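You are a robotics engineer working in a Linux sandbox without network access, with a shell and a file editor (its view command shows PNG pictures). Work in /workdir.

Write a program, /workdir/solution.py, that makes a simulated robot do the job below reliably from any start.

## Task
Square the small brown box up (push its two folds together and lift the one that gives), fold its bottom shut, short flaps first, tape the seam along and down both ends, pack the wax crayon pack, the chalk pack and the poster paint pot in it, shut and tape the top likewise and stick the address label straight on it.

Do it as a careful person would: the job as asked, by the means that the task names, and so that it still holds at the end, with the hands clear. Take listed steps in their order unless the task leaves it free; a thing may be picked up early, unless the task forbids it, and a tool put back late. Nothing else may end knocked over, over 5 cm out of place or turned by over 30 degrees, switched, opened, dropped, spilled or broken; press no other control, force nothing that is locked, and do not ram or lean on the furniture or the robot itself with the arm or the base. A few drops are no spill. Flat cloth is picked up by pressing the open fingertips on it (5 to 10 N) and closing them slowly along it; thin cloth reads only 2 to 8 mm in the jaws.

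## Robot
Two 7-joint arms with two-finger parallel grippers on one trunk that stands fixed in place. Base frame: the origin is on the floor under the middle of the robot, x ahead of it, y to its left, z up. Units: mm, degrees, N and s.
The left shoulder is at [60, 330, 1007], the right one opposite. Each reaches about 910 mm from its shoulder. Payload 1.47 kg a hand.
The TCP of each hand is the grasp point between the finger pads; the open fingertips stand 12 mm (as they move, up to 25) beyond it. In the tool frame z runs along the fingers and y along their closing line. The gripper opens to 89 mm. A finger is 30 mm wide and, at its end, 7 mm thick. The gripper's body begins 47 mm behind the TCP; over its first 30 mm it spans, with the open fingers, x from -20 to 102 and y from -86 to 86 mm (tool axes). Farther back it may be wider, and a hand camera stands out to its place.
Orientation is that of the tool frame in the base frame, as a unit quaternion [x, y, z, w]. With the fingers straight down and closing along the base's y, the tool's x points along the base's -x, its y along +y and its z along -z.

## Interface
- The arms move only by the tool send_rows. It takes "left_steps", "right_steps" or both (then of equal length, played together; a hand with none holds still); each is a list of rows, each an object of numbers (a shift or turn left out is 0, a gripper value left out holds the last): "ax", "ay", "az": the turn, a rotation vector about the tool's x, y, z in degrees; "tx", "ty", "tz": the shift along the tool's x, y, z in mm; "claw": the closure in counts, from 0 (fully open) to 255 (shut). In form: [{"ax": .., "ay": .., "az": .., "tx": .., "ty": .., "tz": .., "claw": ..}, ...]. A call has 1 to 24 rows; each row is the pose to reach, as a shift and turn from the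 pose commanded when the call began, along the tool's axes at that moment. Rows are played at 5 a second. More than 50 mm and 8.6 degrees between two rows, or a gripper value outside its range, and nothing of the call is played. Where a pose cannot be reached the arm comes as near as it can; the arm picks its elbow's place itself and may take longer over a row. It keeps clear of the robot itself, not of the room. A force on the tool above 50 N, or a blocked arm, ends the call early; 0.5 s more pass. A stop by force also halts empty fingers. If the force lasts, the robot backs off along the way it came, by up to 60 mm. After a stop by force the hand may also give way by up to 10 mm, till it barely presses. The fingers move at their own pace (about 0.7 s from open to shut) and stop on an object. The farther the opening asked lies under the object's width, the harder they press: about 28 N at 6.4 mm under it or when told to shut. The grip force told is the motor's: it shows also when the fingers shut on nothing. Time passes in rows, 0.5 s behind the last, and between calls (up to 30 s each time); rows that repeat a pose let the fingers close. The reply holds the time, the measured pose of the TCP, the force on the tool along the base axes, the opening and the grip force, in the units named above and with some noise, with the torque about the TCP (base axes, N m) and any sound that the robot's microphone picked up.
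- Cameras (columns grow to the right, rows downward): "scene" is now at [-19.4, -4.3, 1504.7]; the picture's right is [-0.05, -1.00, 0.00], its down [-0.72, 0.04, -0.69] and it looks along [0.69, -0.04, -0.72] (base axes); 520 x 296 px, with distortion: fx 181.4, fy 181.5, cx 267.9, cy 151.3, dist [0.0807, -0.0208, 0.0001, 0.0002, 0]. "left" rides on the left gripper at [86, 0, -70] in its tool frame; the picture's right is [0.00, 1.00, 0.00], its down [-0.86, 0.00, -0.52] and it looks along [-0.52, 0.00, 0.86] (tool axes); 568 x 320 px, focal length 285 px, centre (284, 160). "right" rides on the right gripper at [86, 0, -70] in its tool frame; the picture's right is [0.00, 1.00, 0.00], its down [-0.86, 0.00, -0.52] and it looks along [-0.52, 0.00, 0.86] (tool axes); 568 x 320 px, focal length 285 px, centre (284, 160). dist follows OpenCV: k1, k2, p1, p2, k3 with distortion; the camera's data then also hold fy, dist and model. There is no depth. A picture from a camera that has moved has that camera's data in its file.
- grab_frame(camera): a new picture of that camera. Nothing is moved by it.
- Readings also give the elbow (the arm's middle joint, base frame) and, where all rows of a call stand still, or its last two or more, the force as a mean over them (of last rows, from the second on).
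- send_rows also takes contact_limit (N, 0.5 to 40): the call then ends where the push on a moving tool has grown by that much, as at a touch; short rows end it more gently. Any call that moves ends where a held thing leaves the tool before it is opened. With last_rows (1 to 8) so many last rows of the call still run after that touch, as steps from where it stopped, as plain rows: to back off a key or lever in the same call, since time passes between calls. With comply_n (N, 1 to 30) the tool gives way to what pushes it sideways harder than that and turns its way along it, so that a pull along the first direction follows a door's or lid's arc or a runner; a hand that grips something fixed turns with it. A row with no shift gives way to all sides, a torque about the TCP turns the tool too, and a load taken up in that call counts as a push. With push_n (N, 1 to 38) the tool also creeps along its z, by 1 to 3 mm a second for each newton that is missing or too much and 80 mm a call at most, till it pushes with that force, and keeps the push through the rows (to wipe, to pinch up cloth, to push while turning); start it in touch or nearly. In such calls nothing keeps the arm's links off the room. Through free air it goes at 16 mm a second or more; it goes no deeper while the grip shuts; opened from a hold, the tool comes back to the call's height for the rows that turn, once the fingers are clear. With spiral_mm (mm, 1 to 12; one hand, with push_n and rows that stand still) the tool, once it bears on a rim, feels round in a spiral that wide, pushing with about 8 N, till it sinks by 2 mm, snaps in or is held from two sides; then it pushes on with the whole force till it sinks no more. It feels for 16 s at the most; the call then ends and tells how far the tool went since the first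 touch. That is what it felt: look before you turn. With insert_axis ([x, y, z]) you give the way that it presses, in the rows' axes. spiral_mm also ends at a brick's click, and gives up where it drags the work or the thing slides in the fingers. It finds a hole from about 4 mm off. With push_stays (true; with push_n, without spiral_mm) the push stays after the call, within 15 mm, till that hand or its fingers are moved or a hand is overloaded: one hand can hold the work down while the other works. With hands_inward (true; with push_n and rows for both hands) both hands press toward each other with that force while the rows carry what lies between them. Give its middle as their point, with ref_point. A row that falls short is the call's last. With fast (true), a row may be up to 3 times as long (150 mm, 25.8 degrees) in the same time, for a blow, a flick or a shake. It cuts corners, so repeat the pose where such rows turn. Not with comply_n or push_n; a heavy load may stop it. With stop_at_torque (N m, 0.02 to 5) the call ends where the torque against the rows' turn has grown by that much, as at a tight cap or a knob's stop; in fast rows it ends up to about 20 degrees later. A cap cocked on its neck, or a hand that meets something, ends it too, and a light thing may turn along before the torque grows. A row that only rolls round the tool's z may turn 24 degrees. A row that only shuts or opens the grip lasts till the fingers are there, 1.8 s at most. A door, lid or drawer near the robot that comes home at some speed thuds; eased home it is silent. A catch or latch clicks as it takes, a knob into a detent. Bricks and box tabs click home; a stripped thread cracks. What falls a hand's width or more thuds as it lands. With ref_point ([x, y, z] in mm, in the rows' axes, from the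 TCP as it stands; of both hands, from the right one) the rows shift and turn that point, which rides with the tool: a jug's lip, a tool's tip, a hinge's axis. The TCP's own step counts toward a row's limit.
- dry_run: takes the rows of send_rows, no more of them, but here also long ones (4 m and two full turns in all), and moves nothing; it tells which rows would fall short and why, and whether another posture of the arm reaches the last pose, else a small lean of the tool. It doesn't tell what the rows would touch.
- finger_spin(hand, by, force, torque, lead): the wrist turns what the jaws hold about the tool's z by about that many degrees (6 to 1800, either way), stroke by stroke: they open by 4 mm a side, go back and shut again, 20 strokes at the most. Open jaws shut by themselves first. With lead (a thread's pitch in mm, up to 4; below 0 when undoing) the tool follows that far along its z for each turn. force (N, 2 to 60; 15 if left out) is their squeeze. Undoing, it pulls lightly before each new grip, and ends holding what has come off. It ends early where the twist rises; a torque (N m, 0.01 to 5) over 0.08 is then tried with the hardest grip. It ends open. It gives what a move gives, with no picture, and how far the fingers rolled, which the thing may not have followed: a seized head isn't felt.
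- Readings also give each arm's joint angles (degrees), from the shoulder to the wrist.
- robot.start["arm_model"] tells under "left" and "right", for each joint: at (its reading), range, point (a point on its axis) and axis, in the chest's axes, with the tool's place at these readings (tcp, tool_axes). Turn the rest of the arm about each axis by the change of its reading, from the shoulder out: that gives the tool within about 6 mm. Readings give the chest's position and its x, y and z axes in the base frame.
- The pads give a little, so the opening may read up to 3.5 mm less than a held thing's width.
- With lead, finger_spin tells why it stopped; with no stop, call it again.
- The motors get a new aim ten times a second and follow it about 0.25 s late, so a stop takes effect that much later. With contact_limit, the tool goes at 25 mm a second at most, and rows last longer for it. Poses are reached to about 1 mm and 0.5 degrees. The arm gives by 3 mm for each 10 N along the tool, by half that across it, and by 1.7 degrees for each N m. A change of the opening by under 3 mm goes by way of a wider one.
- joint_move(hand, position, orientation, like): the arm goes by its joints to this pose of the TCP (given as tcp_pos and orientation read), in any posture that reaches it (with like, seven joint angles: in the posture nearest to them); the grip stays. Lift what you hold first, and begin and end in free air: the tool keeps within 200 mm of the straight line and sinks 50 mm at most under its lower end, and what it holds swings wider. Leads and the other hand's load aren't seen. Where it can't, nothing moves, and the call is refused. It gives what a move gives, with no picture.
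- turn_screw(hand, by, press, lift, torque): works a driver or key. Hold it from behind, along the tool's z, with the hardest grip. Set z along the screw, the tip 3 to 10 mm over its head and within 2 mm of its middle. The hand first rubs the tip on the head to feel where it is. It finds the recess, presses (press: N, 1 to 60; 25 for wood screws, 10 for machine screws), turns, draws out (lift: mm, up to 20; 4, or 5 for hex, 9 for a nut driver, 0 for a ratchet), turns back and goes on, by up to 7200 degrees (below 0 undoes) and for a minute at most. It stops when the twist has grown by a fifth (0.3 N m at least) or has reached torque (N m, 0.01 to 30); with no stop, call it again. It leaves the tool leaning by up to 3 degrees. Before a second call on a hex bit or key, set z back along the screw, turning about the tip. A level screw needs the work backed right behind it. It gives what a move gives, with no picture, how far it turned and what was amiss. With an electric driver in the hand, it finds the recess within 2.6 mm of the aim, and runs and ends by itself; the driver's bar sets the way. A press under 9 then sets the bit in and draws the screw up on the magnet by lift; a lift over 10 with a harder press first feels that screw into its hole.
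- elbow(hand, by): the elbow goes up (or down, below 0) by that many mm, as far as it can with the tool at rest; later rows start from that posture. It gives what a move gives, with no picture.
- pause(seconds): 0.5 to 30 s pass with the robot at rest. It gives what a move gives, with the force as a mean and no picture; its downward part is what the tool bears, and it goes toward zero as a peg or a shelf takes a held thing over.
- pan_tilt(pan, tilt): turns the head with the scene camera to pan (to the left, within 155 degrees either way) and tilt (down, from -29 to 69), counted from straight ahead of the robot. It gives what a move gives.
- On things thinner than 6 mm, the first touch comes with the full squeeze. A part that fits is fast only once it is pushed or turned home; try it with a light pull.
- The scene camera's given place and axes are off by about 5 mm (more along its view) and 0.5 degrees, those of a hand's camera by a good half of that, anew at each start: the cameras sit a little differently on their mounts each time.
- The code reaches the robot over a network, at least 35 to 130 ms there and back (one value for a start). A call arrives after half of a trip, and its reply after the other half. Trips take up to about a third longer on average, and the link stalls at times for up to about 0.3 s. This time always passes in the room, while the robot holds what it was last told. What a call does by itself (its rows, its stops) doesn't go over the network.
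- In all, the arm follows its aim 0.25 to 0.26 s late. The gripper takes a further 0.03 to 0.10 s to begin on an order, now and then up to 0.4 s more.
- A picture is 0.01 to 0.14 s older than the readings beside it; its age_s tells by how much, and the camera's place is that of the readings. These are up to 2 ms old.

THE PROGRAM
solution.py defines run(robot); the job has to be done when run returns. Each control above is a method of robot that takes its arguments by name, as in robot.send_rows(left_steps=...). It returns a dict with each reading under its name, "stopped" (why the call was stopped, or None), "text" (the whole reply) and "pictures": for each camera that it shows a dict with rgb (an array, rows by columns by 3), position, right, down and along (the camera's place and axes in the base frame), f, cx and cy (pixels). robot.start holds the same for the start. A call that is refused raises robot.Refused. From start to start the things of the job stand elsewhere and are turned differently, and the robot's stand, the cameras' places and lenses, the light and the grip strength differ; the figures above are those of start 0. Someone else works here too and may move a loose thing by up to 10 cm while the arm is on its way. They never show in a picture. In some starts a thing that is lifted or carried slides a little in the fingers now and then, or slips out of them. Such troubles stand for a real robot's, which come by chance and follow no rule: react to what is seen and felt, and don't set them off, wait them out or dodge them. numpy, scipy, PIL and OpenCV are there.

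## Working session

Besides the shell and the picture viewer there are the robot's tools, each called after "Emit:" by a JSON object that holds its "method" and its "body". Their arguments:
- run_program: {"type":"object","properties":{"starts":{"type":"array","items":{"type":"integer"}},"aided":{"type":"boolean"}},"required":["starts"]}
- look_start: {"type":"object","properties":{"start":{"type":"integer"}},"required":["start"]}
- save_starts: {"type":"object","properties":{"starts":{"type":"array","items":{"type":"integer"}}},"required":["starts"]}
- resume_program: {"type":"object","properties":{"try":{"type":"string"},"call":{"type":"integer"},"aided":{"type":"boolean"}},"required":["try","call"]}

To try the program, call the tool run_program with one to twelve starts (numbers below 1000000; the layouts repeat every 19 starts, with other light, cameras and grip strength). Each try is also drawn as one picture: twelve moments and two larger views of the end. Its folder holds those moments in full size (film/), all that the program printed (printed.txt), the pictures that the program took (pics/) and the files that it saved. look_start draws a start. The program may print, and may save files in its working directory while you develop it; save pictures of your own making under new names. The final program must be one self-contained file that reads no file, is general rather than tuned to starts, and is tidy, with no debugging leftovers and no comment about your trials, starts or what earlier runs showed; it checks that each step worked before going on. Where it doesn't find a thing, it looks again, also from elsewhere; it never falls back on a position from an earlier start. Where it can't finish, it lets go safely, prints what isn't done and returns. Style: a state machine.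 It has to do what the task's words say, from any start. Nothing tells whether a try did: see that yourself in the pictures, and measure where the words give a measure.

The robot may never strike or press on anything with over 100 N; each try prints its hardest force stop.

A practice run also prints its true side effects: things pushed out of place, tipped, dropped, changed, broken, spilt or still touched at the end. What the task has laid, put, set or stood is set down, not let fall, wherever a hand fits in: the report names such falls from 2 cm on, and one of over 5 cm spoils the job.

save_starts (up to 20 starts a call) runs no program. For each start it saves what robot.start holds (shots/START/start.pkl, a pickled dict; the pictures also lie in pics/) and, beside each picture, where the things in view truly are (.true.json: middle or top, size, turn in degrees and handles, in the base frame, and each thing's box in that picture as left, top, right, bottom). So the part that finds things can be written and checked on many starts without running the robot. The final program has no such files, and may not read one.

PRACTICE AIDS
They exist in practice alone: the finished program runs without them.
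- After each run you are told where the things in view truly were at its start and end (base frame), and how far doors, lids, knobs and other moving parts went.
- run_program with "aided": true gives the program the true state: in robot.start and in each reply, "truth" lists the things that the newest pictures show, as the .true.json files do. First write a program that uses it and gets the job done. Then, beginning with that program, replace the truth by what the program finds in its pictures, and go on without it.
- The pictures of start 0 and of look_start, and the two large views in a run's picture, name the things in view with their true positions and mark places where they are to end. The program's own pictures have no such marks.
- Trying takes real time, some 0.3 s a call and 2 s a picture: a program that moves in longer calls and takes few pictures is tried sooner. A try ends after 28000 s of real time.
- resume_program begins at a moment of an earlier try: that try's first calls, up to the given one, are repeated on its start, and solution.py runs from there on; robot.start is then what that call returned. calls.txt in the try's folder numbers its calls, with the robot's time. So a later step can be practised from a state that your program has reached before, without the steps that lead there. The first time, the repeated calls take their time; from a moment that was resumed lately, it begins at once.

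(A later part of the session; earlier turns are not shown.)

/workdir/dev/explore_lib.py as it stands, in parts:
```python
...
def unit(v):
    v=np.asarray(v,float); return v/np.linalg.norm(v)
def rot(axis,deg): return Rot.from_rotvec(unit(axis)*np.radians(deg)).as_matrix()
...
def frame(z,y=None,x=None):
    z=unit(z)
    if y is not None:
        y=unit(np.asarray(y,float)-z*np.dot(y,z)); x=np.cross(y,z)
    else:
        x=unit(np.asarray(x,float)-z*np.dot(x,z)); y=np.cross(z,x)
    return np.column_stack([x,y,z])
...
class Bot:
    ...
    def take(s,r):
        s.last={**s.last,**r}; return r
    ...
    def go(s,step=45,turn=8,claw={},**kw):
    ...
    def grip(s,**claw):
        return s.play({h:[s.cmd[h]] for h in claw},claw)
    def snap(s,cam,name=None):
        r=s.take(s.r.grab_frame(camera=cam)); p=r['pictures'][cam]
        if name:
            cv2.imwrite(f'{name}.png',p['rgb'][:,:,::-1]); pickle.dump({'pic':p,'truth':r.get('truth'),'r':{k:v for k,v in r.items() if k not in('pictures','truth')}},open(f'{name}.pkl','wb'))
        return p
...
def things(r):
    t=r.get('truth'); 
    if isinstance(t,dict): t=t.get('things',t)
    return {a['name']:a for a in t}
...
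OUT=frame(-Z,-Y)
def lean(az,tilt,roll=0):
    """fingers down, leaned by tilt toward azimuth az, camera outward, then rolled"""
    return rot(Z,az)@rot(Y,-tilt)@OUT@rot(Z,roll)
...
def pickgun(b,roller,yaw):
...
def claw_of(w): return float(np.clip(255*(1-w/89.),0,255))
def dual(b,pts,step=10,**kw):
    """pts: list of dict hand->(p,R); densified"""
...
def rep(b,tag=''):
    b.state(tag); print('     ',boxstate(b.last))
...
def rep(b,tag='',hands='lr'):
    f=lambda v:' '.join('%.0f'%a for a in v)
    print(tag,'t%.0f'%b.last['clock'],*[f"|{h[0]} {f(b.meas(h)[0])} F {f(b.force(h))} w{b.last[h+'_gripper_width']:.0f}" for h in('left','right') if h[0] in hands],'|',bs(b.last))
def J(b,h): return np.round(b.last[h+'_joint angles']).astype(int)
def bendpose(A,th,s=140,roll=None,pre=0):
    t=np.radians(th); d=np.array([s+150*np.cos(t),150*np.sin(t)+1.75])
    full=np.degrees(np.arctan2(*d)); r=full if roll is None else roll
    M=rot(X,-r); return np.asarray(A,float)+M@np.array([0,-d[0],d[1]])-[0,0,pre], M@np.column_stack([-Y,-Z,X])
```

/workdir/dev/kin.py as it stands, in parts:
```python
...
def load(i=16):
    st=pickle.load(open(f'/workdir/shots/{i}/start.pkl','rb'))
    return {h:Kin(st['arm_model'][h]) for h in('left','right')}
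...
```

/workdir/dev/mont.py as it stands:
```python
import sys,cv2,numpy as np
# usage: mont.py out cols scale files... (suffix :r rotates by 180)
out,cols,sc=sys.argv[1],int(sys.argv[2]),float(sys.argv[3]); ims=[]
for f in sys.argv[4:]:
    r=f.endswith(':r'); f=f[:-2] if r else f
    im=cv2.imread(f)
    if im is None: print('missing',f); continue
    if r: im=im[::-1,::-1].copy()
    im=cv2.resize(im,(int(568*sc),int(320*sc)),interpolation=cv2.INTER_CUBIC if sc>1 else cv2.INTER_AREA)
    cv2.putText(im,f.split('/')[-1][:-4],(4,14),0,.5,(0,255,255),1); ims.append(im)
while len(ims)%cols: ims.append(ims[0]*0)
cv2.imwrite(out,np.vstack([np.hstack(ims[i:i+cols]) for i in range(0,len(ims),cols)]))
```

Emit:
{"method": "resume_program", "body": {"try": "runs/014_start16", "call": 30, "aided": true}}

```text
start 16: the program ran to its end; ended at 81 s after 25 calls; force stops 1, the hardest at 54 N; side effects: parcel back bottom is still touched; picture: runs/015_start16/film.png
truly, at the start (base frame, mm): small brown box middle [673.0, -185.0, 734.0], turned -90.0 degrees; wax crayon pack middle [598.0, 2.0, 741.0], turned -87.0 degrees; small brown box inside top [628.0, -185.0, 810.0], turned -90.0 degrees; chalk pack middle [593.0, 90.0, 748.0], turned -94.0 degrees; poster paint pot middle [687.0, 173.0, 758.0], turned -54.0 degrees; address label middle [803.0, 40.0, 805.0], turned -90.0 degrees; small brown box front bottom flap middle [584.0, -185.0, 734.0], turned to 0.0 degrees (shut 90.0, open 0.0); small brown box left bottom flap middle [588.0, -150.0, 740.0], turned to 0.0 degrees (shut 90.0, open 0.0); small brown box back bottom flap middle [584.0, -335.0, 743.0], turned to 0.0 degrees (shut 90.0, open 0.0); small brown box left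 wall middle [673.0, -150.0, 740.0], turned to 2.0 degrees (shut 90.0, open 0.0); label feeder middle [804.0, 40.0, 767.0], turned -90.0 degrees; small brown box back wall middle [673.0, -335.0, 743.0], turned to 178.0 degrees (shut 90.0, open 0.0)
truly, at the end (base frame, mm): small brown box middle [674.0, -284.0, 849.0], turned -87.0 degrees; wax crayon pack middle [598.0, 2.0, 741.0], turned -87.0 degrees; small brown box inside top [629.0, -219.0, 890.0], turned -87.0 degrees; chalk pack middle [593.0, 90.0, 748.0], turned -94.0 degrees; poster paint pot middle [687.0, 173.0, 758.0], turned -54.0 degrees; address label middle [803.0, 40.0, 805.0], turned -90.0 degrees; small brown box back bottom flap middle [586.0, -188.0, 969.0], turned to 0.2 degrees (shut 90.0, open 0.0); small brown box back wall middle [675.0, -187.0, 968.0], turned to 109.6 degrees (shut 90.0, open 0.0); small brown box right bottom flap middle [592.0, -296.0, 1004.0], turned to -0.0 degrees (shut 90.0, open 0.0); small brown box right wall middle [677.0, -294.0, 1003.0], turned to 70.4 degrees (shut 90.0, open 0.0); small brown box front bottom flap middle [585.0, -285.0, 850.0], turned to 0.5 degrees (shut 90.0, open 0.0); small brown box left bottom flap middle [587.0, -177.0, 815.0], turned to -0.9 degrees (shut 90.0, open 0.0); small brown box back top flap middle [764.0, -185.0, 966.0], turned to 0.0 degrees (shut 90.0, open 0.0); small brown box left wall middle [672.0, -176.0, 813.0], turned to 70.4 degrees (shut 90.0, open 0.0); small brown box right top flap middle [762.0, -293.0, 1001.0], turned to -0.0 degrees (shut 90.0, open 0.0); small brown box front top flap middle [763.0, -282.0, 847.0], turned to 0.1 degrees (shut 90.0, open 0.0)
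truly, parts that move: small brown box front bottom flap turns from 90 (shut) to 0 (open) degrees: 0 at the start, 0 to 0.5 on the way, 0.5 at the end; small brown box left bottom flap turns from 90 (shut) to 0 (open) degrees: 0 at the start, -1.6 to 0.4 on the way, -0.9 at the end; small brown box back bottom flap turns from 90 (shut) to 0 (open) degrees: 0 at the start, -0.7 to 4.3 on the way, 0.2 at the end; small brown box left wall turns from 90 (shut) to 0 (open) degrees: 2 at the start, 2 to 135 on the way, 70.4 at the end; small brown box back wall turns from 90 (shut) to 0 (open) degrees: 178 at the start, 45 to 178 on the way, 109.6 at the end; small brown box left top flap turns from 90 (shut) to 0 (open) degrees: 0 at the start, 0 to 0 on the way, -0 at the end; small brown box front top flap turns from 90 (shut) to 0 (open) degrees: 0 at the start, 0 to 0.1 on the way, 0.1 at the end; small brown box back top flap turns from 90 (shut) to 0 (open) degrees: 0 at the start, 0 to 0 on the way, 0 at the end
[-74  98  62 167 -30 -94  -1]
[-72 101  48 159 -43 -92   3]
in t60 |r 582 -321 852 F -0 0 -0 w55 | box[678, -190, 734] y-91 t0 rw=42
[-66 103  62 142 -31 -80   5]
pinch t61 |r 581 -321 851 F 0 1 -0 w4 | box[674, -203, 734] y-89 t0 rw=49
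rolled t65 |r 582 -199 1003 F 0 -0 -2 w4 | box[672, -262, 848] y-88 t64 rw=53
[-29  49  65 141  18 -95 -18]
60 t66 |r 583 -200 988 F 0 0 -0 w4 | box[674, -248, 828] y-88 t59 rw=53
   T [0.03, -0.03, -0.01]
75 t67 |r 583 -200 967 F -1 1 1 w4 | box[678, -263, 818] y-89 t50 rw=69
   T [0.09, -0.1, 0.04]
90 t68 |r 583 -200 942 F 0 1 2 w4 | box[680, -277, 807] y-89 t42 rw=86
   T [0.21, -0.16, 0.04]
105 t69 |r 582 -200 914 F 0 0 2 w4 | box[678, -292, 795] y-89 t34 rw=102
   T [0.16, -0.14, 0.06]
120 t70 |r 585 -199 882 F -1 1 2 w4 | box[681, -303, 782] y-89 t26 rw=118
   T [0.07, -0.09, 0.07]
135 t72 |r 584 -199 848 F 1 1 1 w4 | box[680, -311, 766] y-89 t17 rw=134
   T [0.03, -0.1, 0.01]
STOP stopped in row 3 (right hand): the force on the tool passed its limit at 54
150 t73 |r 587 -204 842 F -2 -1 5 w4 | box[681, -307, 751] y-91 t9 bb=4 lb=-2 rw=135
   T [-0.07, -0.13, -0.04]
135 t75 |r 582 -199 847 F 1 1 -0 w4 | box[679, -311, 767] y-88 t17 rw=134
120 t76 |r 582 -200 880 F 0 0 -0 w4 | box[678, -304, 782] y-89 t26 rw=119
105 t77 |r 581 -199 912 F 0 0 0 w4 | box[677, -294, 796] y-88 t35 rw=103
90 t78 |r 581 -200 940 F -1 0 -1 w4 | box[676, -281, 808] y-88 t43 rw=87
75 t80 |r 581 -201 966 F 0 1 -2 w4 | box[674, -271, 821] y-88 t50 rw=73
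60 t81 |r 581 -199 986 F 0 -0 -1 w4 | box[674, -284, 848] y-87 t58 rw=70
```

```bash
cd /workdir; cat runs/015_start16/calls.txt | tail -26 | tr '\n' ';'; ls runs/015_start16/film; python dev/mont.py m.png 4 0.9 runs/015_start16/film/0[1-8]* runs/015_start16/p0.png runs/015_start16/p1.png; python dev/kin.py; python -c "
import pickle;st=pickle.load(open('shots/16/start.pkl','rb'));print(st['arm_model']['right']['range'],st['arm_model']['left']['range'])"
```

```text
30 43.6 s send_rows;31 46.8 s send_rows;32 48.4 s send_rows;33 55.4 s joint_move;34 56.6 s send_rows;35 57.6 s send_rows;36 57.8 s grab_frame;37 57.9 s grab_frame;38 59.6 s send_rows;39 60.8 s send_rows;40 64.6 s send_rows;41 65.7 s send_rows;42 66.7 s send_rows;43 68.0 s send_rows;44 69.2 s send_rows;45 70.5 s send_rows;46 71.8 s send_rows;47 73.4 s send_rows;48 73.6 s grab_frame;49 73.7 s grab_frame;50 74.8 s send_rows;51 76.0 s send_rows;52 77.2 s send_rows;53 78.5 s send_rows;54 79.7 s send_rows;55 80.8 s send_rows;00_0s.png
01_9s.png
02_21s.png
03_26s.png
04_32s.png
05_38s.png
06_55s.png
07_58s.png
08_65s.png
09_71s.png
10_80s.png
11_81s.png
left
[ -40.8  330.  1889.4]
[[-1.  0.  0.]
 [-0. -1. -0.]
 [ 0. -0.  1.]]
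[[  60.   330.  1007. ]
 [  60.   330.  1007. ]
 [  60.1  330.  1300. ]
 [ 112.5  330.  1300. ]
 [  35.1  330.  1642.6]
 [  35.1  330.  1642.6]
 [ -40.8  330.  1739.6]]
[[ 0.  0. -1.]
 [ 0.  1.  0.]
 [-0.  0. -1.]
 [-0.  1. -0.]
 [-0.  0. -1.]
 [-0.  1.  0.]
 [-0.  0. -1.]]
right
[ -41.  -330.1 1889.3]
[[-1.  0.  0.]
 [-0. -1. -0.]
 [ 0. -0.  1.]]
[[  60.  -330.  1007. ]
 [  60.  -330.  1007. ]
 [  60.  -330.  1300. ]
 [ 112.5 -330.  1300. ]
 [  35.  -330.1 1642.5]
 [  35.  -330.1 1642.5]
 [ -41.  -330.1 1739.5]]
[[ 0.  0.  1.]
 [-0.  1.  0.]
 [ 0.  0.  1.]
 [-0.  1.  0.]
 [ 0. -0.  1.]
 [-0.  1.  0.]
 [ 0. -0.  1.]]
(array([ 408.3, -217.1, 1074.5]), array([[-1., -0.,  0.],
       [-0.,  1.,  0.],
       [-0.,  0., -1.]]))
[[-175.0, 175.0], [-116.0, 118.0], [-175.0, 175.0], [-3.0, 181.0], [-175.0, 175.0], [-95.0, 178.0], [-175.0, 175.0]] [[-175.0, 175.0], [-116.0, 118.0], [-175.0, 175.0], [-3.0, 181.0], [-175.0, 175.0], [-95.0, 178.0], [-175.0, 175.0]]
```

View /workdir/m.png

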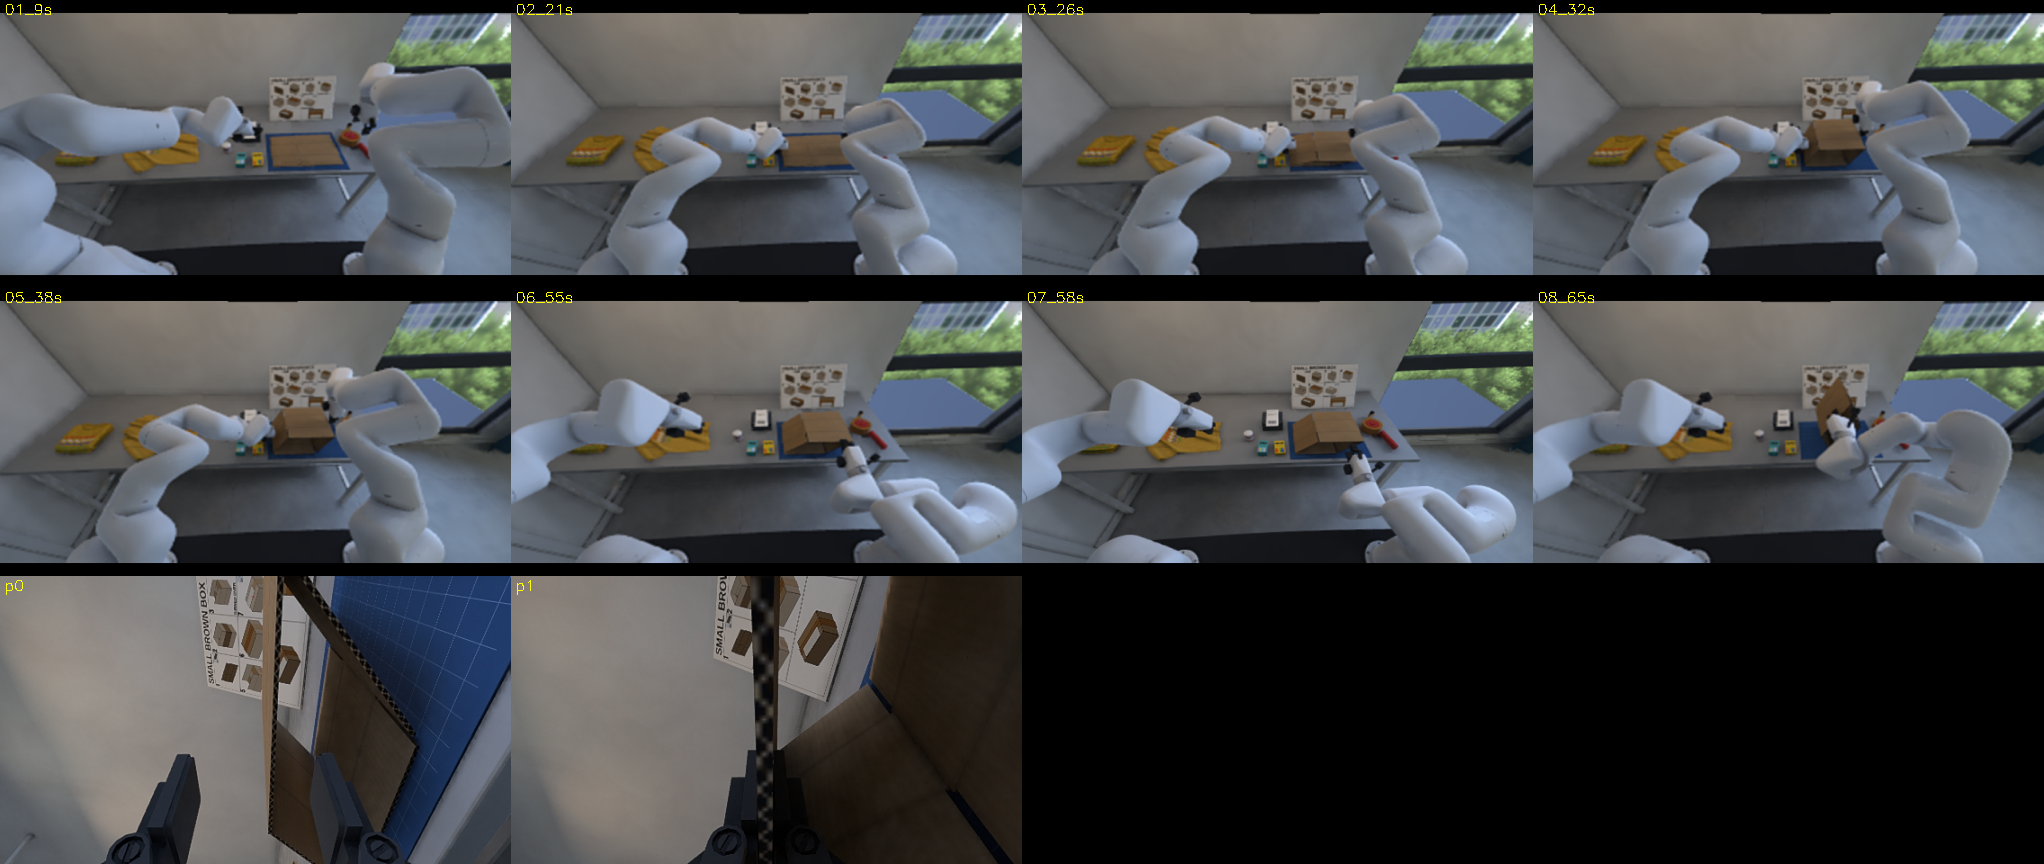

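```bash
cd /workdir; cat > dev/e11.py <<'E'
def run(robot):
    b=Bot(robot); b.snap('scene')
    A2=np.array([582,-200,736.5])
    b.take(robot.pause(seconds=20)); rep(b,'held','r')
    dual(b,[dict(right=bendpose(A2,a,pre=1)) for a in(120,105,90,75,60)],step=15); rep(b,'back','r')
    b.take(robot.pause(seconds=5)); rep(b,'wait','r')
    R0=np.column_stack([-Y,-Z,X])
    goal=np.array([640,-230,0])+rot(Z,60)@np.array([77,-30,0])+[0,0,732+253-36]
    pts=[]
    p0=b.cmd['right'][0]
    for k in np.linspace(0,1,10)[1:]:
        R=rot(Z,60*k)@rot(Y,90*k)@rot(X,-58*(1-k))@R0
        pts.append(dict(right=(p0+(goal-p0)*k+[0,0,20*k+60*np.sin(np.pi*k)],R)))
    dual(b,pts,step=20); rep(b,'up','r'); print(J(b,'right'))
    b.go(right=(goal-[0,0,10],b.cmd['right'][1]),contact_limit=3); rep(b,'down','r')
    b.grip(right=claw_of(40)); rep(b,'open','r')
    b.go(right=(b.cmd['right'][0]+[0,0,120],b.cmd['right'][1])); b.snap('scene'); b.snap('right','s0'); rep(b,'off','r')
    for n,t in things(b.last).items():
        if 'box' in n: print(n[15:],{k:v for k,v in t.items() if k in('centre','pivot','axis','now')})
E
cat dev/explore_lib.py dev/e11.py > solution.py
```

```text
(no output)
```

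Emit:
{"method": "resume_program", "body": {"try": "runs/015_start16", "call": 46, "aided": true}}

```text
start 16: the program ran to its end; ended at 109 s after 10 calls; force stops 0; side effects: none; picture: runs/016_start16/film.png
truly, at the start (base frame, mm): small brown box middle [673.0, -185.0, 734.0], turned -90.0 degrees; wax crayon pack middle [598.0, 2.0, 741.0], turned -87.0 degrees; small brown box inside top [628.0, -185.0, 810.0], turned -90.0 degrees; chalk pack middle [593.0, 90.0, 748.0], turned -94.0 degrees; poster paint pot middle [687.0, 173.0, 758.0], turned -54.0 degrees; address label middle [803.0, 40.0, 805.0], turned -90.0 degrees; small brown box front bottom flap middle [584.0, -185.0, 734.0], turned to 0.0 degrees (shut 90.0, open 0.0); small brown box left bottom flap middle [588.0, -150.0, 740.0], turned to 0.0 degrees (shut 90.0, open 0.0); small brown box back bottom flap middle [584.0, -335.0, 743.0], turned to 0.0 degrees (shut 90.0, open 0.0); small brown box left wall middle [673.0, -150.0, 740.0], turned to 2.0 degrees (shut 90.0, open 0.0); label feeder middle [804.0, 40.0, 767.0], turned -90.0 degrees; small brown box back wall middle [673.0, -335.0, 743.0], turned to 178.0 degrees (shut 90.0, open 0.0)
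truly, at the end (base frame, mm): small brown box middle [582.0, -283.0, 858.0], turned -30.0 degrees; wax crayon pack middle [598.0, 2.0, 741.0], turned -87.0 degrees; small brown box inside top [621.0, -217.0, 903.0], turned -30.0 degrees; chalk pack middle [593.0, 90.0, 748.0], turned -94.0 degrees; poster paint pot middle [687.0, 173.0, 758.0], turned -54.0 degrees; address label middle [803.0, 40.0, 805.0], turned -90.0 degrees; small brown box back bottom flap middle [683.0, -167.0, 947.0], turned to -0.6 degrees (shut 90.0, open 0.0); small brown box right bottom flap middle [729.0, -282.0, 943.0], turned to 0.0 degrees (shut 90.0, open 0.0); small brown box back wall middle [682.0, -167.0, 858.0], turned to 101.0 degrees (shut 90.0, open 0.0); small brown box front bottom flap middle [582.0, -283.0, 947.0], turned to 0.1 degrees (shut 90.0, open 0.0); small brown box left bottom flap middle [536.0, -169.0, 943.0], turned to 0.4 degrees (shut 90.0, open 0.0); small brown box right wall middle [729.0, -281.0, 858.0], turned to 79.0 degrees (shut 90.0, open 0.0); small brown box left wall middle [536.0, -169.0, 858.0], turned to 79.0 degrees (shut 90.0, open 0.0); small brown box right top flap middle [729.0, -282.0, 774.0], turned to 0.0 degrees (shut 90.0, open 0.0); small brown box front top flap middle [582.0, -283.0, 770.0], turned to 0.5 degrees (shut 90.0, open 0.0); small brown box left top flap middle [536.0, -169.0, 774.0], turned to -0.0 degrees (shut 90.0, open 0.0)
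truly, parts that move: small brown box front bottom flap turns from 90 (shut) to 0 (open) degrees: 0 at the start, 0 to 0.1 on the way, 0.1 at the end; small brown box left bottom flap turns from 90 (shut) to 0 (open) degrees: 0 at the start, 0 to 0.4 on the way, 0.4 at the end; small brown box back bottom flap turns from 90 (shut) to 0 (open) degrees: 0 at the start, -2.5 to 1 on the way, -0.6 at the end; small brown box left wall turns from 90 (shut) to 0 (open) degrees: 2 at the start, 2 to 133.6 on the way, 79 at the end; small brown box back wall turns from 90 (shut) to 0 (open) degrees: 178 at the start, 46.4 to 178 on the way, 101 at the end; small brown box left top flap turns from 90 (shut) to 0 (open) degrees: 0 at the start, 0 to 0 on the way, -0 at the end; small brown box right wall turns from 90 (shut) to 0 (open) degrees: 48.9 at the start, 39.7 to 133.6 on the way, 79 at the end; small brown box right bottom flap turns from 90 (shut) to 0 (open) degrees: -0 at the start, -0 to -0 on the way, 0 at the end
held t90 |r 584 -199 849 F -0 -0 2 w4 | box[683, -309, 767] y-88 t17 rw=134
back t93 |r 581 -200 986 F -0 0 -0 w4 | box[671, -290, 851] y-85 t58 rw=73
wait t99 |r 581 -201 986 F 0 -0 -0 w4 | box[672, -290, 851] y-85 t58 rw=72
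up t105 |r 703 -180 967 F 0 0 -2 w4 | box[584, -282, 867] y-30 t87 bb=-2 rw=79
[ -8  48  42  56 -30  85  56]
down t107 |r 704 -179 956 F -1 -0 1 w4 | box[583, -284, 863] y-30 t90 rw=79
open t108 |r 704 -180 956 F -0 -0 0 w40 | box[582, -283, 858] y-30 t90 rw=79
SHORT right ['right hand out of reach, approached as far as the arm can: row 3 (row 3: the arm is stretched; short by 39.0 mm and 0.0 degrees)']
off t109 |r 704 -181 1039 F 0 -0 -1 w40 | box[582, -283, 858] y-30 t90 rw=79
 {'centre': [582.0, -283.0, 858.0]}
 inside {}
 back bottom flap {'centre': [683.0, -167.0, 947.0], 'axis': [0.87, -0.5, 0.0], 'pivot': [682.0, -167.0, 909.0], 'now': -0.6}
 right bottom flap {'centre': [729.0, -282.0, 943.0], 'axis': [-0.66, -0.75, 0.0], 'pivot': [729.0, -282.0, 905.0], 'now': 0.0}
 back wall {'centre': [682.0, -167.0, 858.0], 'axis': [0.0, 0.0, 1.0], 'pivot': [777.0, -224.0, 858.0], 'now': 101.0}
 front bottom flap {'centre': [582.0, -283.0, 947.0], 'axis': [-0.87, 0.5, 0.0], 'pivot': [582.0, -283.0, 909.0], 'now': 0.1}
 left bottom flap {'centre': [536.0, -169.0, 943.0], 'axis': [0.66, 0.75, 0.0], 'pivot': [536.0, -169.0, 905.0], 'now': 0.4}
 right wall {'centre': [729.0, -281.0, 858.0], 'axis': [0.0, 0.0, 1.0], 'pivot': [678.0, -337.0, 858.0], 'now': 79.0}
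 left wall {'centre': [536.0, -169.0, 858.0], 'axis': [0.0, 0.0, 1.0], 'pivot': [586.0, -113.0, 858.0], 'now': 79.0}
 right top flap {'centre': [729.0, -282.0, 774.0], 'axis': [0.66, 0.75, 0.0], 'pivot': [729.0, -282.0, 812.0], 'now': 0.0}
 front top flap {'centre': [582.0, -283.0, 770.0], 'axis': [0.87, -0.5, 0.0], 'pivot': [582.0, -283.0, 808.0], 'now': 0.5}
 left top flap {'centre': [536.0, -169.0, 774.0], 'axis': [-0.66, -0.75, 0.0], 'pivot': [536.0, -169.0, 812.0], 'now': -0.0}
```

```bash
cd /workdir; cat >> dev/explore_lib.py <<'E'
def touchpose(R,pt,n,w=13):
    """TCP such that the fingertip corner furthest along n lies at pt (side offset kept central)"""
    k=R.T@n; c=np.array([15*np.tanh(k[0]*12),w/2*np.tanh(k[1]*12),26.])
    return np.asarray(pt,float)-R@c,R
def flappose(R,hinge,d,phi,r,w=13):
    t=np.radians(phi); along=d*np.sin(t)+Z*np.cos(t); n=d*np.cos(t)-Z*np.sin(t)
    return touchpose(R,hinge+r*along-1.75*n,n,w)
def az(a): return rot(Z,a)@X
E
cat > dev/e12.py <<'E'
def run(robot):
    b=Bot(robot); b.snap('scene')
    HA=np.array([729,-282,905.]); HB=np.array([536,-169,905.]); d=az(-33)
    RL=lean(-33,25); RR=rot(Z,-33)@rot(Y,-22)@OUT
    b.grip(right=255,left=255)
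    pa=flappose(RR,HA,-d,-12,60); pb=flappose(RL,HB,d,-12,60)
    b.go(right=(np.array([660,-260,1060.]),RR)); rep(b,'r'); print(J(b,'right'))
    b.go(right=(pa[0]+[0,0,45],RR),left=(pb[0]+[-60,60,80],RL)); rep(b,'pre')
    b.go(right=pa,left=pb); rep(b,'pre'); b.snap('scene'); b.snap('left','l0'); b.snap('right','r0')
    for phi,r in[(10,60),(30,58),(60,55),(90,52),(110,50),(128,50)]:
        dual(b,[dict(right=flappose(RR,HA,-d,phi,r),left=flappose(RL,HB,d,phi,r))],step=8,contact_limit=20); rep(b,phi)
    b.snap('scene'); b.snap('left','l1'); b.snap('right','r1')
    for phi,r in[(110,50),(90,52),(60,55),(30,58)]:
        dual(b,[dict(right=flappose(RR,HA,-d,phi,r),left=flappose(RL,HB,d,phi,r))],step=8); rep(b,phi)
    b.go(right=(b.cmd['right'][0]+[-30,0,60],RR),left=(b.cmd['left'][0]+[-60,60,80],RL)); b.snap('scene'); b.snap('left','l2'); rep(b,'off')
E
cat dev/explore_lib.py dev/e12.py > solution.py; tail -3 runs/016_start16/calls.txt
```

```text
54 109.0 s send_rows
55 109.2 s grab_frame
56 109.3 s grab_frame
```

Emit:
{"method": "resume_program", "body": {"try": "runs/016_start16", "call": 54, "aided": true}}

```text
start 16: the program ran to its end; ended at 137 s after 24 calls; force stops 0; side effects: none; picture: runs/017_start16/film.png
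truly, at the start (base frame, mm): small brown box middle [673.0, -185.0, 734.0], turned -90.0 degrees; wax crayon pack middle [598.0, 2.0, 741.0], turned -87.0 degrees; small brown box inside top [628.0, -185.0, 810.0], turned -90.0 degrees; chalk pack middle [593.0, 90.0, 748.0], turned -94.0 degrees; poster paint pot middle [687.0, 173.0, 758.0], turned -54.0 degrees; address label middle [803.0, 40.0, 805.0], turned -90.0 degrees; small brown box front bottom flap middle [584.0, -185.0, 734.0], turned to 0.0 degrees (shut 90.0, open 0.0); small brown box left bottom flap middle [588.0, -150.0, 740.0], turned to 0.0 degrees (shut 90.0, open 0.0); small brown box back bottom flap middle [584.0, -335.0, 743.0], turned to 0.0 degrees (shut 90.0, open 0.0); small brown box left wall middle [673.0, -150.0, 740.0], turned to 2.0 degrees (shut 90.0, open 0.0); label feeder middle [804.0, 40.0, 767.0], turned -90.0 degrees; small brown box back wall middle [673.0, -335.0, 743.0], turned to 178.0 degrees (shut 90.0, open 0.0)
truly, at the end (base frame, mm): small brown box middle [590.0, -291.0, 858.0], turned -32.0 degrees; wax crayon pack middle [598.0, 2.0, 741.0], turned -87.0 degrees; small brown box inside top [630.0, -226.0, 903.0], turned -32.0 degrees; chalk pack middle [593.0, 90.0, 748.0], turned -94.0 degrees; poster paint pot middle [687.0, 173.0, 758.0], turned -54.0 degrees; address label middle [803.0, 40.0, 805.0], turned -90.0 degrees; small brown box right bottom flap middle [700.0, -268.0, 923.0], turned to 61.6 degrees (shut 90.0, open 0.0); small brown box back bottom flap middle [676.0, -163.0, 947.0], turned to -1.5 degrees (shut 90.0, open 0.0); small brown box front bottom flap middle [589.0, -292.0, 947.0], turned to -1.4 degrees (shut 90.0, open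 0.0); small brown box left bottom flap middle [569.0, -190.0, 904.0], turned to 91.6 degrees (shut 90.0, open 0.0); small brown box right wall middle [728.0, -286.0, 858.0], turned to 87.4 degrees (shut 90.0, open 0.0); small brown box back wall middle [676.0, -164.0, 858.0], turned to 92.6 degrees (shut 90.0, open 0.0); small brown box left wall middle [538.0, -169.0, 858.0], turned to 87.4 degrees (shut 90.0, open 0.0); small brown box right top flap middle [728.0, -287.0, 774.0], turned to 0.0 degrees (shut 90.0, open 0.0); small brown box back top flap middle [676.0, -164.0, 770.0], turned to 0.6 degrees (shut 90.0, open 0.0); small brown box front top flap middle [590.0, -291.0, 770.0], turned to 0.6 degrees (shut 90.0, open 0.0)
truly, parts that move: small brown box front bottom flap turns from 90 (shut) to 0 (open) degrees: 0 at the start, -4 to 0.1 on the way, -1.4 at the end; small brown box left bottom flap turns from 90 (shut) to 0 (open) degrees: 0 at the start, 0 to 147.8 on the way, 91.6 at the end; small brown box back bottom flap turns from 90 (shut) to 0 (open) degrees: 0 at the start, -4.4 to 0.3 on the way, -1.5 at the end; small brown box left wall turns from 90 (shut) to 0 (open) degrees: 2 at the start, 2 to 133.6 on the way, 87.4 at the end; small brown box back wall turns from 90 (shut) to 0 (open) degrees: 178 at the start, 46.4 to 178 on the way, 92.6 at the end; small brown box right bottom flap turns from 90 (shut) to 0 (open) degrees: -0 at the start, -0 to 117.5 on the way, 61.6 at the end; small brown box right wall turns from 90 (shut) to 0 (open) degrees: 133.6 at the start, 72.6 to 133.6 on the way, 87.4 at the end; small brown box back top flap turns from 90 (shut) to 0 (open) degrees: 0 at the start, -0.2 to 0.9 on the way, 0.6 at the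 end
r t113 |l 451 250 1051 F 0 0 -0 w0 |r 660 -260 1059 F 1 1 -0 w0 | box[582, -284, 858] y-30 t90 rw=79
[-26  16  44  91 -31  65  59]
pre t116 |l 443 -87 1061 F 0 0 -1 w0 |r 743 -292 1037 F 1 0 -0 w0 | box[582, -284, 858] y-30 t90 rw=79
pre t118 |l 505 -149 982 F -0 0 1 w0 |r 741 -291 992 F 1 0 1 w0 | box[582, -284, 858] y-30 t90 rw=79
10 t120 |l 522 -160 982 F -2 2 -1 w0 |r 723 -280 992 F 2 -0 0 w0 | box[581, -283, 858] y-31 t90 lb=11 rb=13 rw=80
30 t122 |l 538 -170 977 F -4 1 4 w0 |r 709 -271 987 F 3 -2 2 w0 | box[584, -286, 858] y-31 t90 lb=27 rb=28 rw=82
60 t124 |l 556 -182 958 F -3 3 4 w0 |r 693 -260 968 F 1 -2 6 w0 | box[586, -287, 858] y-32 t90 bb=-4 fb=-4 lb=53 rb=55 rw=84
90 t126 |l 574 -197 937 F -18 11 1 w0 |r 692 -264 942 F 16 -9 7 w0 | box[598, -298, 858] y-31 t90 lb=87 rb=83 rw=87
110 t127 |l 572 -196 919 F -15 9 -1 w0 |r 689 -262 922 F 16 -11 9 w0 | box[598, -298, 858] y-31 t90 lb=117 rb=101 rw=87
128 t129 |l 564 -191 900 F -16 11 0 w0 |r 680 -256 903 F 18 -11 14 w0 | box[598, -298, 858] y-31 t90 lb=148 rb=117 rw=87
110 t130 |l 566 -191 905 F -19 14 -8 w0 |r 685 -256 913 F 20 -16 10 w0 | box[597, -296, 858] y-31 t90 lb=139 rb=109 rw=87
SHORT left ['left hand out of reach, approached as far as the arm can: row 1 (row 1: the arm would meet the other arm; short by 6.0 mm and 1.0 degrees)']
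90 t131 |l 566 -191 908 F -20 14 -5 w0 |r 685 -257 916 F 20 -14 9 w0 | box[595, -295, 858] y-31 t90 lb=135 rb=107 rw=87
SHORT right ['left hand out of reach, approached as far as the arm can: row 1 (row 1: the arm would meet the other arm; short by 4.0 mm and 0.0 degrees)']
60 t132 |l 566 -191 914 F -23 14 -3 w0 |r 685 -257 922 F 22 -14 6 w0 | box[592, -293, 858] y-31 t90 lb=126 rb=103 rw=87
30 t135 |l 552 -173 981 F -2 4 -5 w0 |r 699 -253 988 F 3 -4 5 w0 | box[590, -291, 858] y-32 t90 lb=92 rb=62 rw=87
off t137 |l 490 -117 1064 F 0 1 1 w0 |r 668 -250 1042 F 0 -1 -0 w0 | box[590, -291, 858] y-32 t90 lb=92 rb=62 rw=87
```

```bash
cd /workdir; cat > dev/hand.py <<'E'
import numpy as np
from scipy.spatial import cKDTree
def boxpts(lo,hi,s=8):
    ax=[np.linspace(a,b,max(2,int(np.ceil((b-a)/s))+1)) for a,b in zip(lo,hi)]
    P=np.stack(np.meshgrid(*ax,indexing='ij'),-1).reshape(-1,3)
    return P[(np.isclose(P,lo)|np.isclose(P,hi)).any(1)]
def cyl(r,z0,z1,c=(0,0),s=10):
    t=np.linspace(0,2*np.pi,int(6.3*r/s)+4); z=np.linspace(z0,z1,int((z1-z0)/s)+2)
    return np.array([[c[0]+r*np.cos(a),c[1]+r*np.sin(a),b] for a in t for b in z])
def seg(a,b,hx,n=6):
    return np.array([[x,*(np.array(a)+(np.array(b)-a)*k)] for k in np.linspace(0,1,n) for x in(-hx,0,hx)])
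def hand(w):
    dz=np.interp(w,[0,53,89],[0,2,13]); ky=np.interp(w,[0,53,89],[52,75,88]); kz=np.interp(w,[0,53,89],[-35,-50,-68])
    f=np.vstack([boxpts([-15,w/2,-18-dz],[15,w/2+6.5,26-dz],6),boxpts([-10,w/2+6.5,-20-dz],[10,w/2+13,16-dz],6),seg([w/2+18,-20-dz],[ky,kz],14),seg([ky,kz],[50,min(-47,kz-20)],9,4)])
    parts=dict(fingers=np.vstack([f,f*[1,-1,1]]),body=np.vstack([boxpts([-22,-52,-100],[32,52,-47]),boxpts([-36,-48,-155],[36,48,-100],10)]),
      black=boxpts([-55,-20,-120],[-30,20,-82]),cam=np.vstack([boxpts([75,-22,-98],[112,22,-66]),np.array([[38+47*k,y,-122+32*k] for k in np.linspace(0,1,7) for y in(-10,10)])]),wrist=cyl(42,-290,-155))
    return parts
def world(pose,w):
    p,R=pose; return {k:v@R.T+p for k,v in hand(w).items()}
def gap(A,B):
    best=(1e9,)
    for kb,vb in B.items():
        t=cKDTree(vb)
        for ka,va in A.items():
            d=t.query(va)[0].min()
            if d<best[0]: best=(round(d),ka,kb)
    return best
E
cat >> dev/explore_lib.py <<'E'
def tool(L,along,across,roll=0):
    """fingers down, wrist displaced by angles toward L and toward L turned -90; camera toward -L (then rolled)"""
    N=rot(Z,-90)@L
    z=-unit(Z+np.tan(np.radians(along))*L+np.tan(np.radians(across))*N)
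    return frame(z,x=-L)@rot(Z,roll)
E
cat > dev/e13.py <<'E'
C=np.array([633,-227,909.]); L=az(148); N=az(58)
RL=tool(L,30,35); RR=tool(L,0,-35)
def run(robot):
    b=Bot(robot); b.snap('scene')
    b.go(left=(np.array([430,50,1080.]),RL))
    HA=np.array([728,-286,905.]); R1=rot(Z,-32)@rot(Y,-10)@OUT
    b.go(right=flappose(R1,HA,L,40,58)); rep(b,'r')
    for phi,r in[(62,55),(90,52),(120,48),(146,48)]:
        dual(b,[dict(right=flappose(R1,HA,L,phi,r))],step=12); rep(b,phi,'r')
    dual(b,[dict(right=flappose(R1,HA,L,phi,r)) for phi,r in[(120,48),(90,50),(60,70)]],step=15); rep(b,'back','r')
    b.go(right=(b.cmd['right'][0]+[-30,-20,80],R1))
    HL=C+76.75*N; HR=C-76.75*N
    pl=flappose(RL,HL,-N,-14,62); pr=flappose(RR,HR,N,-14,62)
    b.go(right=(pr[0]+[0,0,60],RR)); b.go(left=(pl[0]+[0,0,60],RL),right=pr); b.go(left=pl); rep(b,'pre'); print(J(b,'left'),J(b,'right'))
    for phi,r in[(10,62),(30,60),(60,57),(80,55),(93,55)]:
        dual(b,[dict(right=flappose(RR,HR,N,phi,r),left=flappose(RL,HL,-N,phi,r))],step=8); rep(b,phi)
    b.snap('scene'); b.snap('left','l1')
    dual(b,[dict(right=flappose(RR,HR,N,phi,r),left=flappose(RL,HL,-N,phi,r)) for phi,r in[(60,57),(30,60),(10,70)]],step=12); rep(b,'back')
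    b.go(right=(b.cmd['right'][0]+[-20,-40,60],RR),left=(b.cmd['left'][0]+[-60,60,80],RL)); b.snap('scene'); rep(b,'off')
    b.go(right=(np.array([560,-500,1020.]),OUT))
    b.grip(right=140)
    pickgun(b,[854,-575.3,759],10)
    b.snap('scene'); rep(b)
E
cat dev/explore_lib.py dev/e13.py > solution.py; python - <<'E'
import sys; sys.path.insert(0,'dev')
from hand import *
exec(open('solution.py').read())
HL=C+76.75*N; HR=C-76.75*N
for phi,r in [(30,60),(60,57),(93,55)]:
    print(gap(world(flappose(RL,HL,-N,phi,r),0),world(flappose(RR,HR,N,phi,r),0)))
HA=np.array([729,-282,905.]); HB=np.array([536,-169,905.]); d=az(-33)
RL=lean(-33,25); RR=rot(Z,-33)@rot(Y,-22)@OUT
for phi,r in [(30,58),(60,55),(90,52)]:
    print(gap(world(flappose(RR,HA,-d,phi,r),0),world(flappose(RL,HB,d,phi,r),0)))
E
tail -3 runs/017_start16/calls.txt
```

```text
(90, 'fingers', 'fingers')
(32, 'fingers', 'fingers')
(17, 'fingers', 'fingers')
(28, 'black', 'cam')
(1, 'black', 'cam')
(2, 'body', 'cam')
76 136.7 s send_rows
77 136.8 s grab_frame
78 137.0 s grab_frame
```

Emit:
{"method": "resume_program", "body": {"try": "runs/017_start16", "call": 76, "aided": true}}

```text
start 16: the program ran to its end; ended at 187 s after 32 calls; force stops 4, the hardest at 61 N; side effects: parcel gun is still touched; picture: runs/018_start16/film.png
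truly, at the start (base frame, mm): small brown box middle [673.0, -185.0, 734.0], turned -90.0 degrees; wax crayon pack middle [598.0, 2.0, 741.0], turned -87.0 degrees; small brown box inside top [628.0, -185.0, 810.0], turned -90.0 degrees; chalk pack middle [593.0, 90.0, 748.0], turned -94.0 degrees; poster paint pot middle [687.0, 173.0, 758.0], turned -54.0 degrees; address label middle [803.0, 40.0, 805.0], turned -90.0 degrees; small brown box front bottom flap middle [584.0, -185.0, 734.0], turned to 0.0 degrees (shut 90.0, open 0.0); small brown box left bottom flap middle [588.0, -150.0, 740.0], turned to 0.0 degrees (shut 90.0, open 0.0); small brown box back bottom flap middle [584.0, -335.0, 743.0], turned to 0.0 degrees (shut 90.0, open 0.0); small brown box left wall middle [673.0, -150.0, 740.0], turned to 2.0 degrees (shut 90.0, open 0.0); label feeder middle [804.0, 40.0, 767.0], turned -90.0 degrees; small brown box back wall middle [673.0, -335.0, 743.0], turned to 178.0 degrees (shut 90.0, open 0.0)
truly, at the end (base frame, mm): small brown box middle [617.0, -283.0, 858.0], turned -20.0 degrees; wax crayon pack middle [598.0, 2.0, 741.0], turned -87.0 degrees; small brown box inside top [644.0, -211.0, 903.0], turned -20.0 degrees; chalk pack middle [593.0, 90.0, 748.0], turned -94.0 degrees; poster paint pot middle [687.0, 173.0, 758.0], turned -54.0 degrees; address label middle [803.0, 40.0, 805.0], turned -90.0 degrees; red tape gun middle [695.0, -369.0, 976.0], turned 10.0 degrees; small brown box front bottom flap middle [617.0, -283.0, 947.0], turned to 1.3 degrees (shut 90.0, open 0.0); small brown box back bottom flap middle [672.0, -141.0, 947.0], turned to 1.4 degrees (shut 90.0, open 0.0); small brown box right bottom flap middle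 [716.0, -237.0, 917.0], turned to 71.5 degrees (shut 90.0, open 0.0); small brown box right wall middle [750.0, -250.0, 858.0], turned to 89.1 degrees (shut 90.0, open 0.0); small brown box left bottom flap middle [574.0, -186.0, 915.0], turned to 74.7 degrees (shut 90.0, open 0.0); small brown box back wall middle [672.0, -140.0, 858.0], turned to 90.9 degrees (shut 90.0, open 0.0); small brown box front top flap middle [617.0, -282.0, 770.0], turned to 1.4 degrees (shut 90.0, open 0.0); small brown box right top flap middle [749.0, -250.0, 774.0], turned to 0.0 degrees (shut 90.0, open 0.0); small brown box left wall middle [540.0, -173.0, 858.0], turned to 89.1 degrees (shut 90.0, open 0.0)
truly, parts that move: small brown box front bottom flap turns from 90 (shut) to 0 (open) degrees: 0 at the start, -3.8 to 10 on the way, 1.3 at the end; small brown box left bottom flap turns from 90 (shut) to 0 (open) degrees: 0 at the start, 0 to 141.8 on the way, 74.7 at the end; small brown box back bottom flap turns from 90 (shut) to 0 (open) degrees: 0 at the start, -4.2 to 9.5 on the way, 1.4 at the end; small brown box left wall turns from 90 (shut) to 0 (open) degrees: 2 at the start, 2 to 90.1 on the way, 89.1 at the end; small brown box back wall turns from 90 (shut) to 0 (open) degrees: 178 at the start, 89.9 to 178 on the way, 90.9 at the end; small brown box right bottom flap turns from 90 (shut) to 0 (open) degrees: 0 at the start, 0 to 138.2 on the way, 71.5 at the end; small brown box right wall turns from 90 (shut) to 0 (open) degrees: 78.9 at the start, 78.9 to 90.1 on the way, 89.1 at the end; small brown box back top flap turns from 90 (shut) to 0 (open) degrees: 0.1 at the start, 0.1 to 3.5 on the way, 0.3 at the end
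76 rb=58 rw=87
62 t142 |r 696 -266 963 F -0 0 1 w0 | box[594, -296, 858] y-31 t90 lb=76 rb=62 rw=87
90 t143 |r 690 -263 938 F -1 1 2 w0 | box[594, -297, 858] y-31 t90 lb=75 rb=86 rw=88
120 t145 |r 674 -253 910 F -0 1 4 w0 | box[585, -291, 858] y-31 t90 lb=75 rb=115 rw=87
146 t146 |r 686 -260 893 F -1 0 3 w0 | box[590, -294, 858] y-31 t90 lb=75 rb=138 rw=87
back t149 |r 685 -259 971 F -0 0 0 w0 | box[604, -304, 858] y-32 t90 lb=75 rb=72 rw=87
pre t158 |l 696 -131 988 F -1 -0 0 w0 |r 571 -322 988 F -0 -0 0 w0 | box[604, -304, 858] y-32 t90 lb=75 rb=72 rw=87
[ 26  51   5  51  36  56 -11] [-53  -2  42 122  43  54  -4]
10 t159 |l 685 -152 991 F 2 3 -1 w0 |r 584 -302 989 F -2 -2 -0 w0 | box[606, -301, 859] y-34 t90 bb=6 fb=8 lb=75 rb=72 rw=89
30 t160 |l 687 -152 989 F 13 18 4 w0 |r 593 -297 988 F -16 -16 13 w0 | box[613, -300, 858] y-33 t90 bb=8 bt=4 fb=10 lb=75 rb=72 rw=90
STOP stopped in row 4 (right hand): the force on the tool passed its limit at 61
60 t162 |l 691 -148 989 F 2 2 2 w0 |r 600 -298 988 F -1 -4 2 w0 | box[621, -300, 859] y-32 t90 bb=8 bt=3 fb=10 lb=75 rb=72 rw=90
STOP stopped in row 7 (right hand): the force on the tool passed its limit at 58
80 t164 |l 697 -144 989 F 2 3 1 w0 |r 608 -296 981 F -2 -4 2 w0 | box[627, -295, 859] y-32 t90 bb=8 bt=3 fb=9 lb=75 rb=72 rw=90
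STOP stopped in row 8 (right hand): the force on the tool passed its limit at 56
93 t166 |l 700 -141 989 F 3 4 -0 w0 |r 613 -297 973 F -2 -3 -0 w0 | box[632, -293, 859] y-32 t90 bb=9 bt=2 fb=9 lb=75 rb=72 rw=90
STOP stopped in row 7 (left hand): the force on the tool passed its limit at 56 
back t168 |l 698 -144 989 F 2 4 1 w0 |r 611 -299 973 F -1 -4 -1 w0 | box[630, -295, 859] y-32 t90 bb=10 fb=8 lb=75 rb=73 rw=90
off t170 |l 640 -86 1066 F 0 -0 -0 w0 |r 594 -338 1031 F -1 0 -0 w0 | box[617, -283, 858] y-20 t90 lb=75 rb=72 rw=89
down t=179.6 | l [ 639.7  -85.9 1066.4] F[ 0.3 -0.3 -0.1] w0.0 g22.6 | r [ 674.5 -575.7  758.9] F[-1.   0.6 -0.2] w39.8 g0.1
 t=183.4 | l [ 639.8  -86.  1066.3] F[0.1 0.3 0.6] w0.0 g22.8 | r [ 672.7 -573.6  828.2] F[-0.1 -0.3 -4.6] w22.0 g27.6
   gun [([706.0, -551.0, 832.0], 10.0, 15, [[616.0, -583.0, 828.0]])] T [-0.12, 0.26, 0.01] []
 t=187.2 | l [ 639.8  -86.  1066.3] F[0.3 0.2 0.1] w0.0 g22.8 | r [ 660.  -380.7  958.9] F[ 0.  -0.5 -4. ] w22.0 g28.3
   gun [([695.0, -369.0, 975.0], 10.0, 70, [[604.0, -390.0, 959.0]])] T [-0.09, 0.24, 0.0] []
 t187 |l 640 -86 1066 F 0 0 0 w0 |r 660 -381 959 F 0 -0 -4 w22 | box[617, -283, 858] y-20 t90 lb=75 rb=72 rw=89
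```

```bash
cd /workdir; sed -n 76,90p runs/018_start16/calls.txt | tr '\n' ';'; cat >> dev/explore_lib.py <<'E'
def boxframe(b):
    b.snap('scene'); T=things(b.last); t=T['small brown box']; L=az(t['yaw']+180); N=rot(Z,-90)@L
    c=np.array(t['centre']); i=np.array(T['small brown box inside']['top'])
    if (i-c)@N<0: N=-N
    C=c+76.75*N; C[2]=c[2]+50.7
    return C,L,rot(Z,-90)@L
E
cat > dev/e14.py <<'E'
def run(robot):
    b=Bot(robot); C,L,N=boxframe(b); print(C,L); rep(b)
    RH=frame(-Z,x=-N); RL=tool(L,30,35); RR=tool(L,0,-35)
    hold=C-36*N+[0,0,13-4-10]
    b.go(right=(b.cmd['right'][0]*[1,1,0]+[0,0,1030],b.cmd['right'][1]))
    b.go(right=(hold+[0,0,120],RH),claw={'right':0}); print(J(b,'right'))
    b.go(right=(hold,RH),step=20,contact_limit=15); rep(b,'hold')
    C,L,N=boxframe(b); HL=C+76.75*N; HR=C-76.75*N
    pl=flappose(RL,HL,-N,-14,62)
    b.go(left=(pl[0]+[0,0,60],RL)); b.go(left=pl); rep(b,'pre')
    for phi,r in[(10,62),(30,60),(60,55),(80,50),(96,48)]:
        dual(b,[dict(left=flappose(RL,HL,-N,phi,r))],step=8,contact_limit=20); rep(b,phi)
    b.snap('scene'); b.snap('left','l1')
    b.go(right=(hold+[0,0,110]-10*N,RH),step=20); rep(b,'rup')
    pr=flappose(RR,HR,N,-14,62)
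    b.go(right=(pr[0]+[0,0,50],RR),claw={'right':255}); b.go(right=pr); rep(b,'pre')
    for phi,r in[(30,60),(60,55),(80,50),(96,48)]:
        dual(b,[dict(right=flappose(RR,HR,N,phi,r))],step=8,contact_limit=20); rep(b,phi)
    b.snap('scene'); b.snap('left','l2')
    dual(b,[dict(right=flappose(RR,HR,N,phi,r),left=flappose(RL,HL,-N,phi,r)) for phi,r in[(60,52),(30,60),(10,70)]],step=12); rep(b,'back')
    b.go(right=(b.cmd['right'][0]+[-20,-40,60],RR),left=(b.cmd['left'][0]+[-60,60,80],RL)); b.snap('scene'); rep(b,'off')
    b.go(right=(np.array([560,-500,1020.]),OUT))
    b.grip(right=140)
    pickgun(b,[854,-575.3,759],10)
    b.snap('scene'); rep(b)
E
cat dev/explore_lib.py dev/e14.py > solution.py; python - <<'E'
import sys; sys.path.insert(0,'dev')
from hand import *
exec(open('solution.py').read())
C=np.array([633,-227,909.]); L=az(148); N=az(58)
RH=frame(-Z,x=-N); RL=tool(L,30,35); RR=tool(L,0,-35); hold=C-36*N+[0,0,-1]
HL=C+76.75*N; HR=C-76.75*N
for phi,r in [(30,60),(60,55),(96,48)]:
    print(gap(world(flappose(RL,HL,-N,phi,r),0),world((hold,RH),89)))
E
```

```text
76 137.0 s send_rows;77 137.2 s grab_frame;78 139.0 s send_rows;79 140.9 s send_rows;80 142.1 s send_rows;81 143.4 s send_rows;82 144.6 s send_rows;83 145.6 s send_rows;84 148.6 s send_rows;85 150.4 s send_rows;86 152.8 s send_rows;87 155.9 s send_rows;88 157.7 s send_rows;89 159.1 s send_rows;90 160.4 s send_rows;(25, 'fingers', 'black')
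(1, 'fingers', 'black')
(3, 'fingers', 'black')
```

```bash
cd /workdir; sed -i 's/HL=C+76.75\*N; HR/HL=C+76.75*N+50*L; HR/' dev/e14.py; cat dev/explore_lib.py dev/e14.py > solution.py; python - <<'E'
import sys; sys.path.insert(0,'dev')
from hand import *
exec(open('solution.py').read())
C=np.array([633,-227,909.]); L=az(148); N=az(58)
RH=frame(-Z,x=-N); RL=tool(L,30,35); RR=tool(L,0,-35); hold=C-36*N+[0,0,-1]
HL=C+76.75*N+50*L; HR=C-76.75*N
for phi,r in [(30,60),(60,55),(96,48)]:
    print(gap(world(flappose(RL,HL,-N,phi,r),0),world((hold,RH),89)))
E
```

```text
(38, 'fingers', 'black')
(22, 'fingers', 'body')
(22, 'body', 'black')
```

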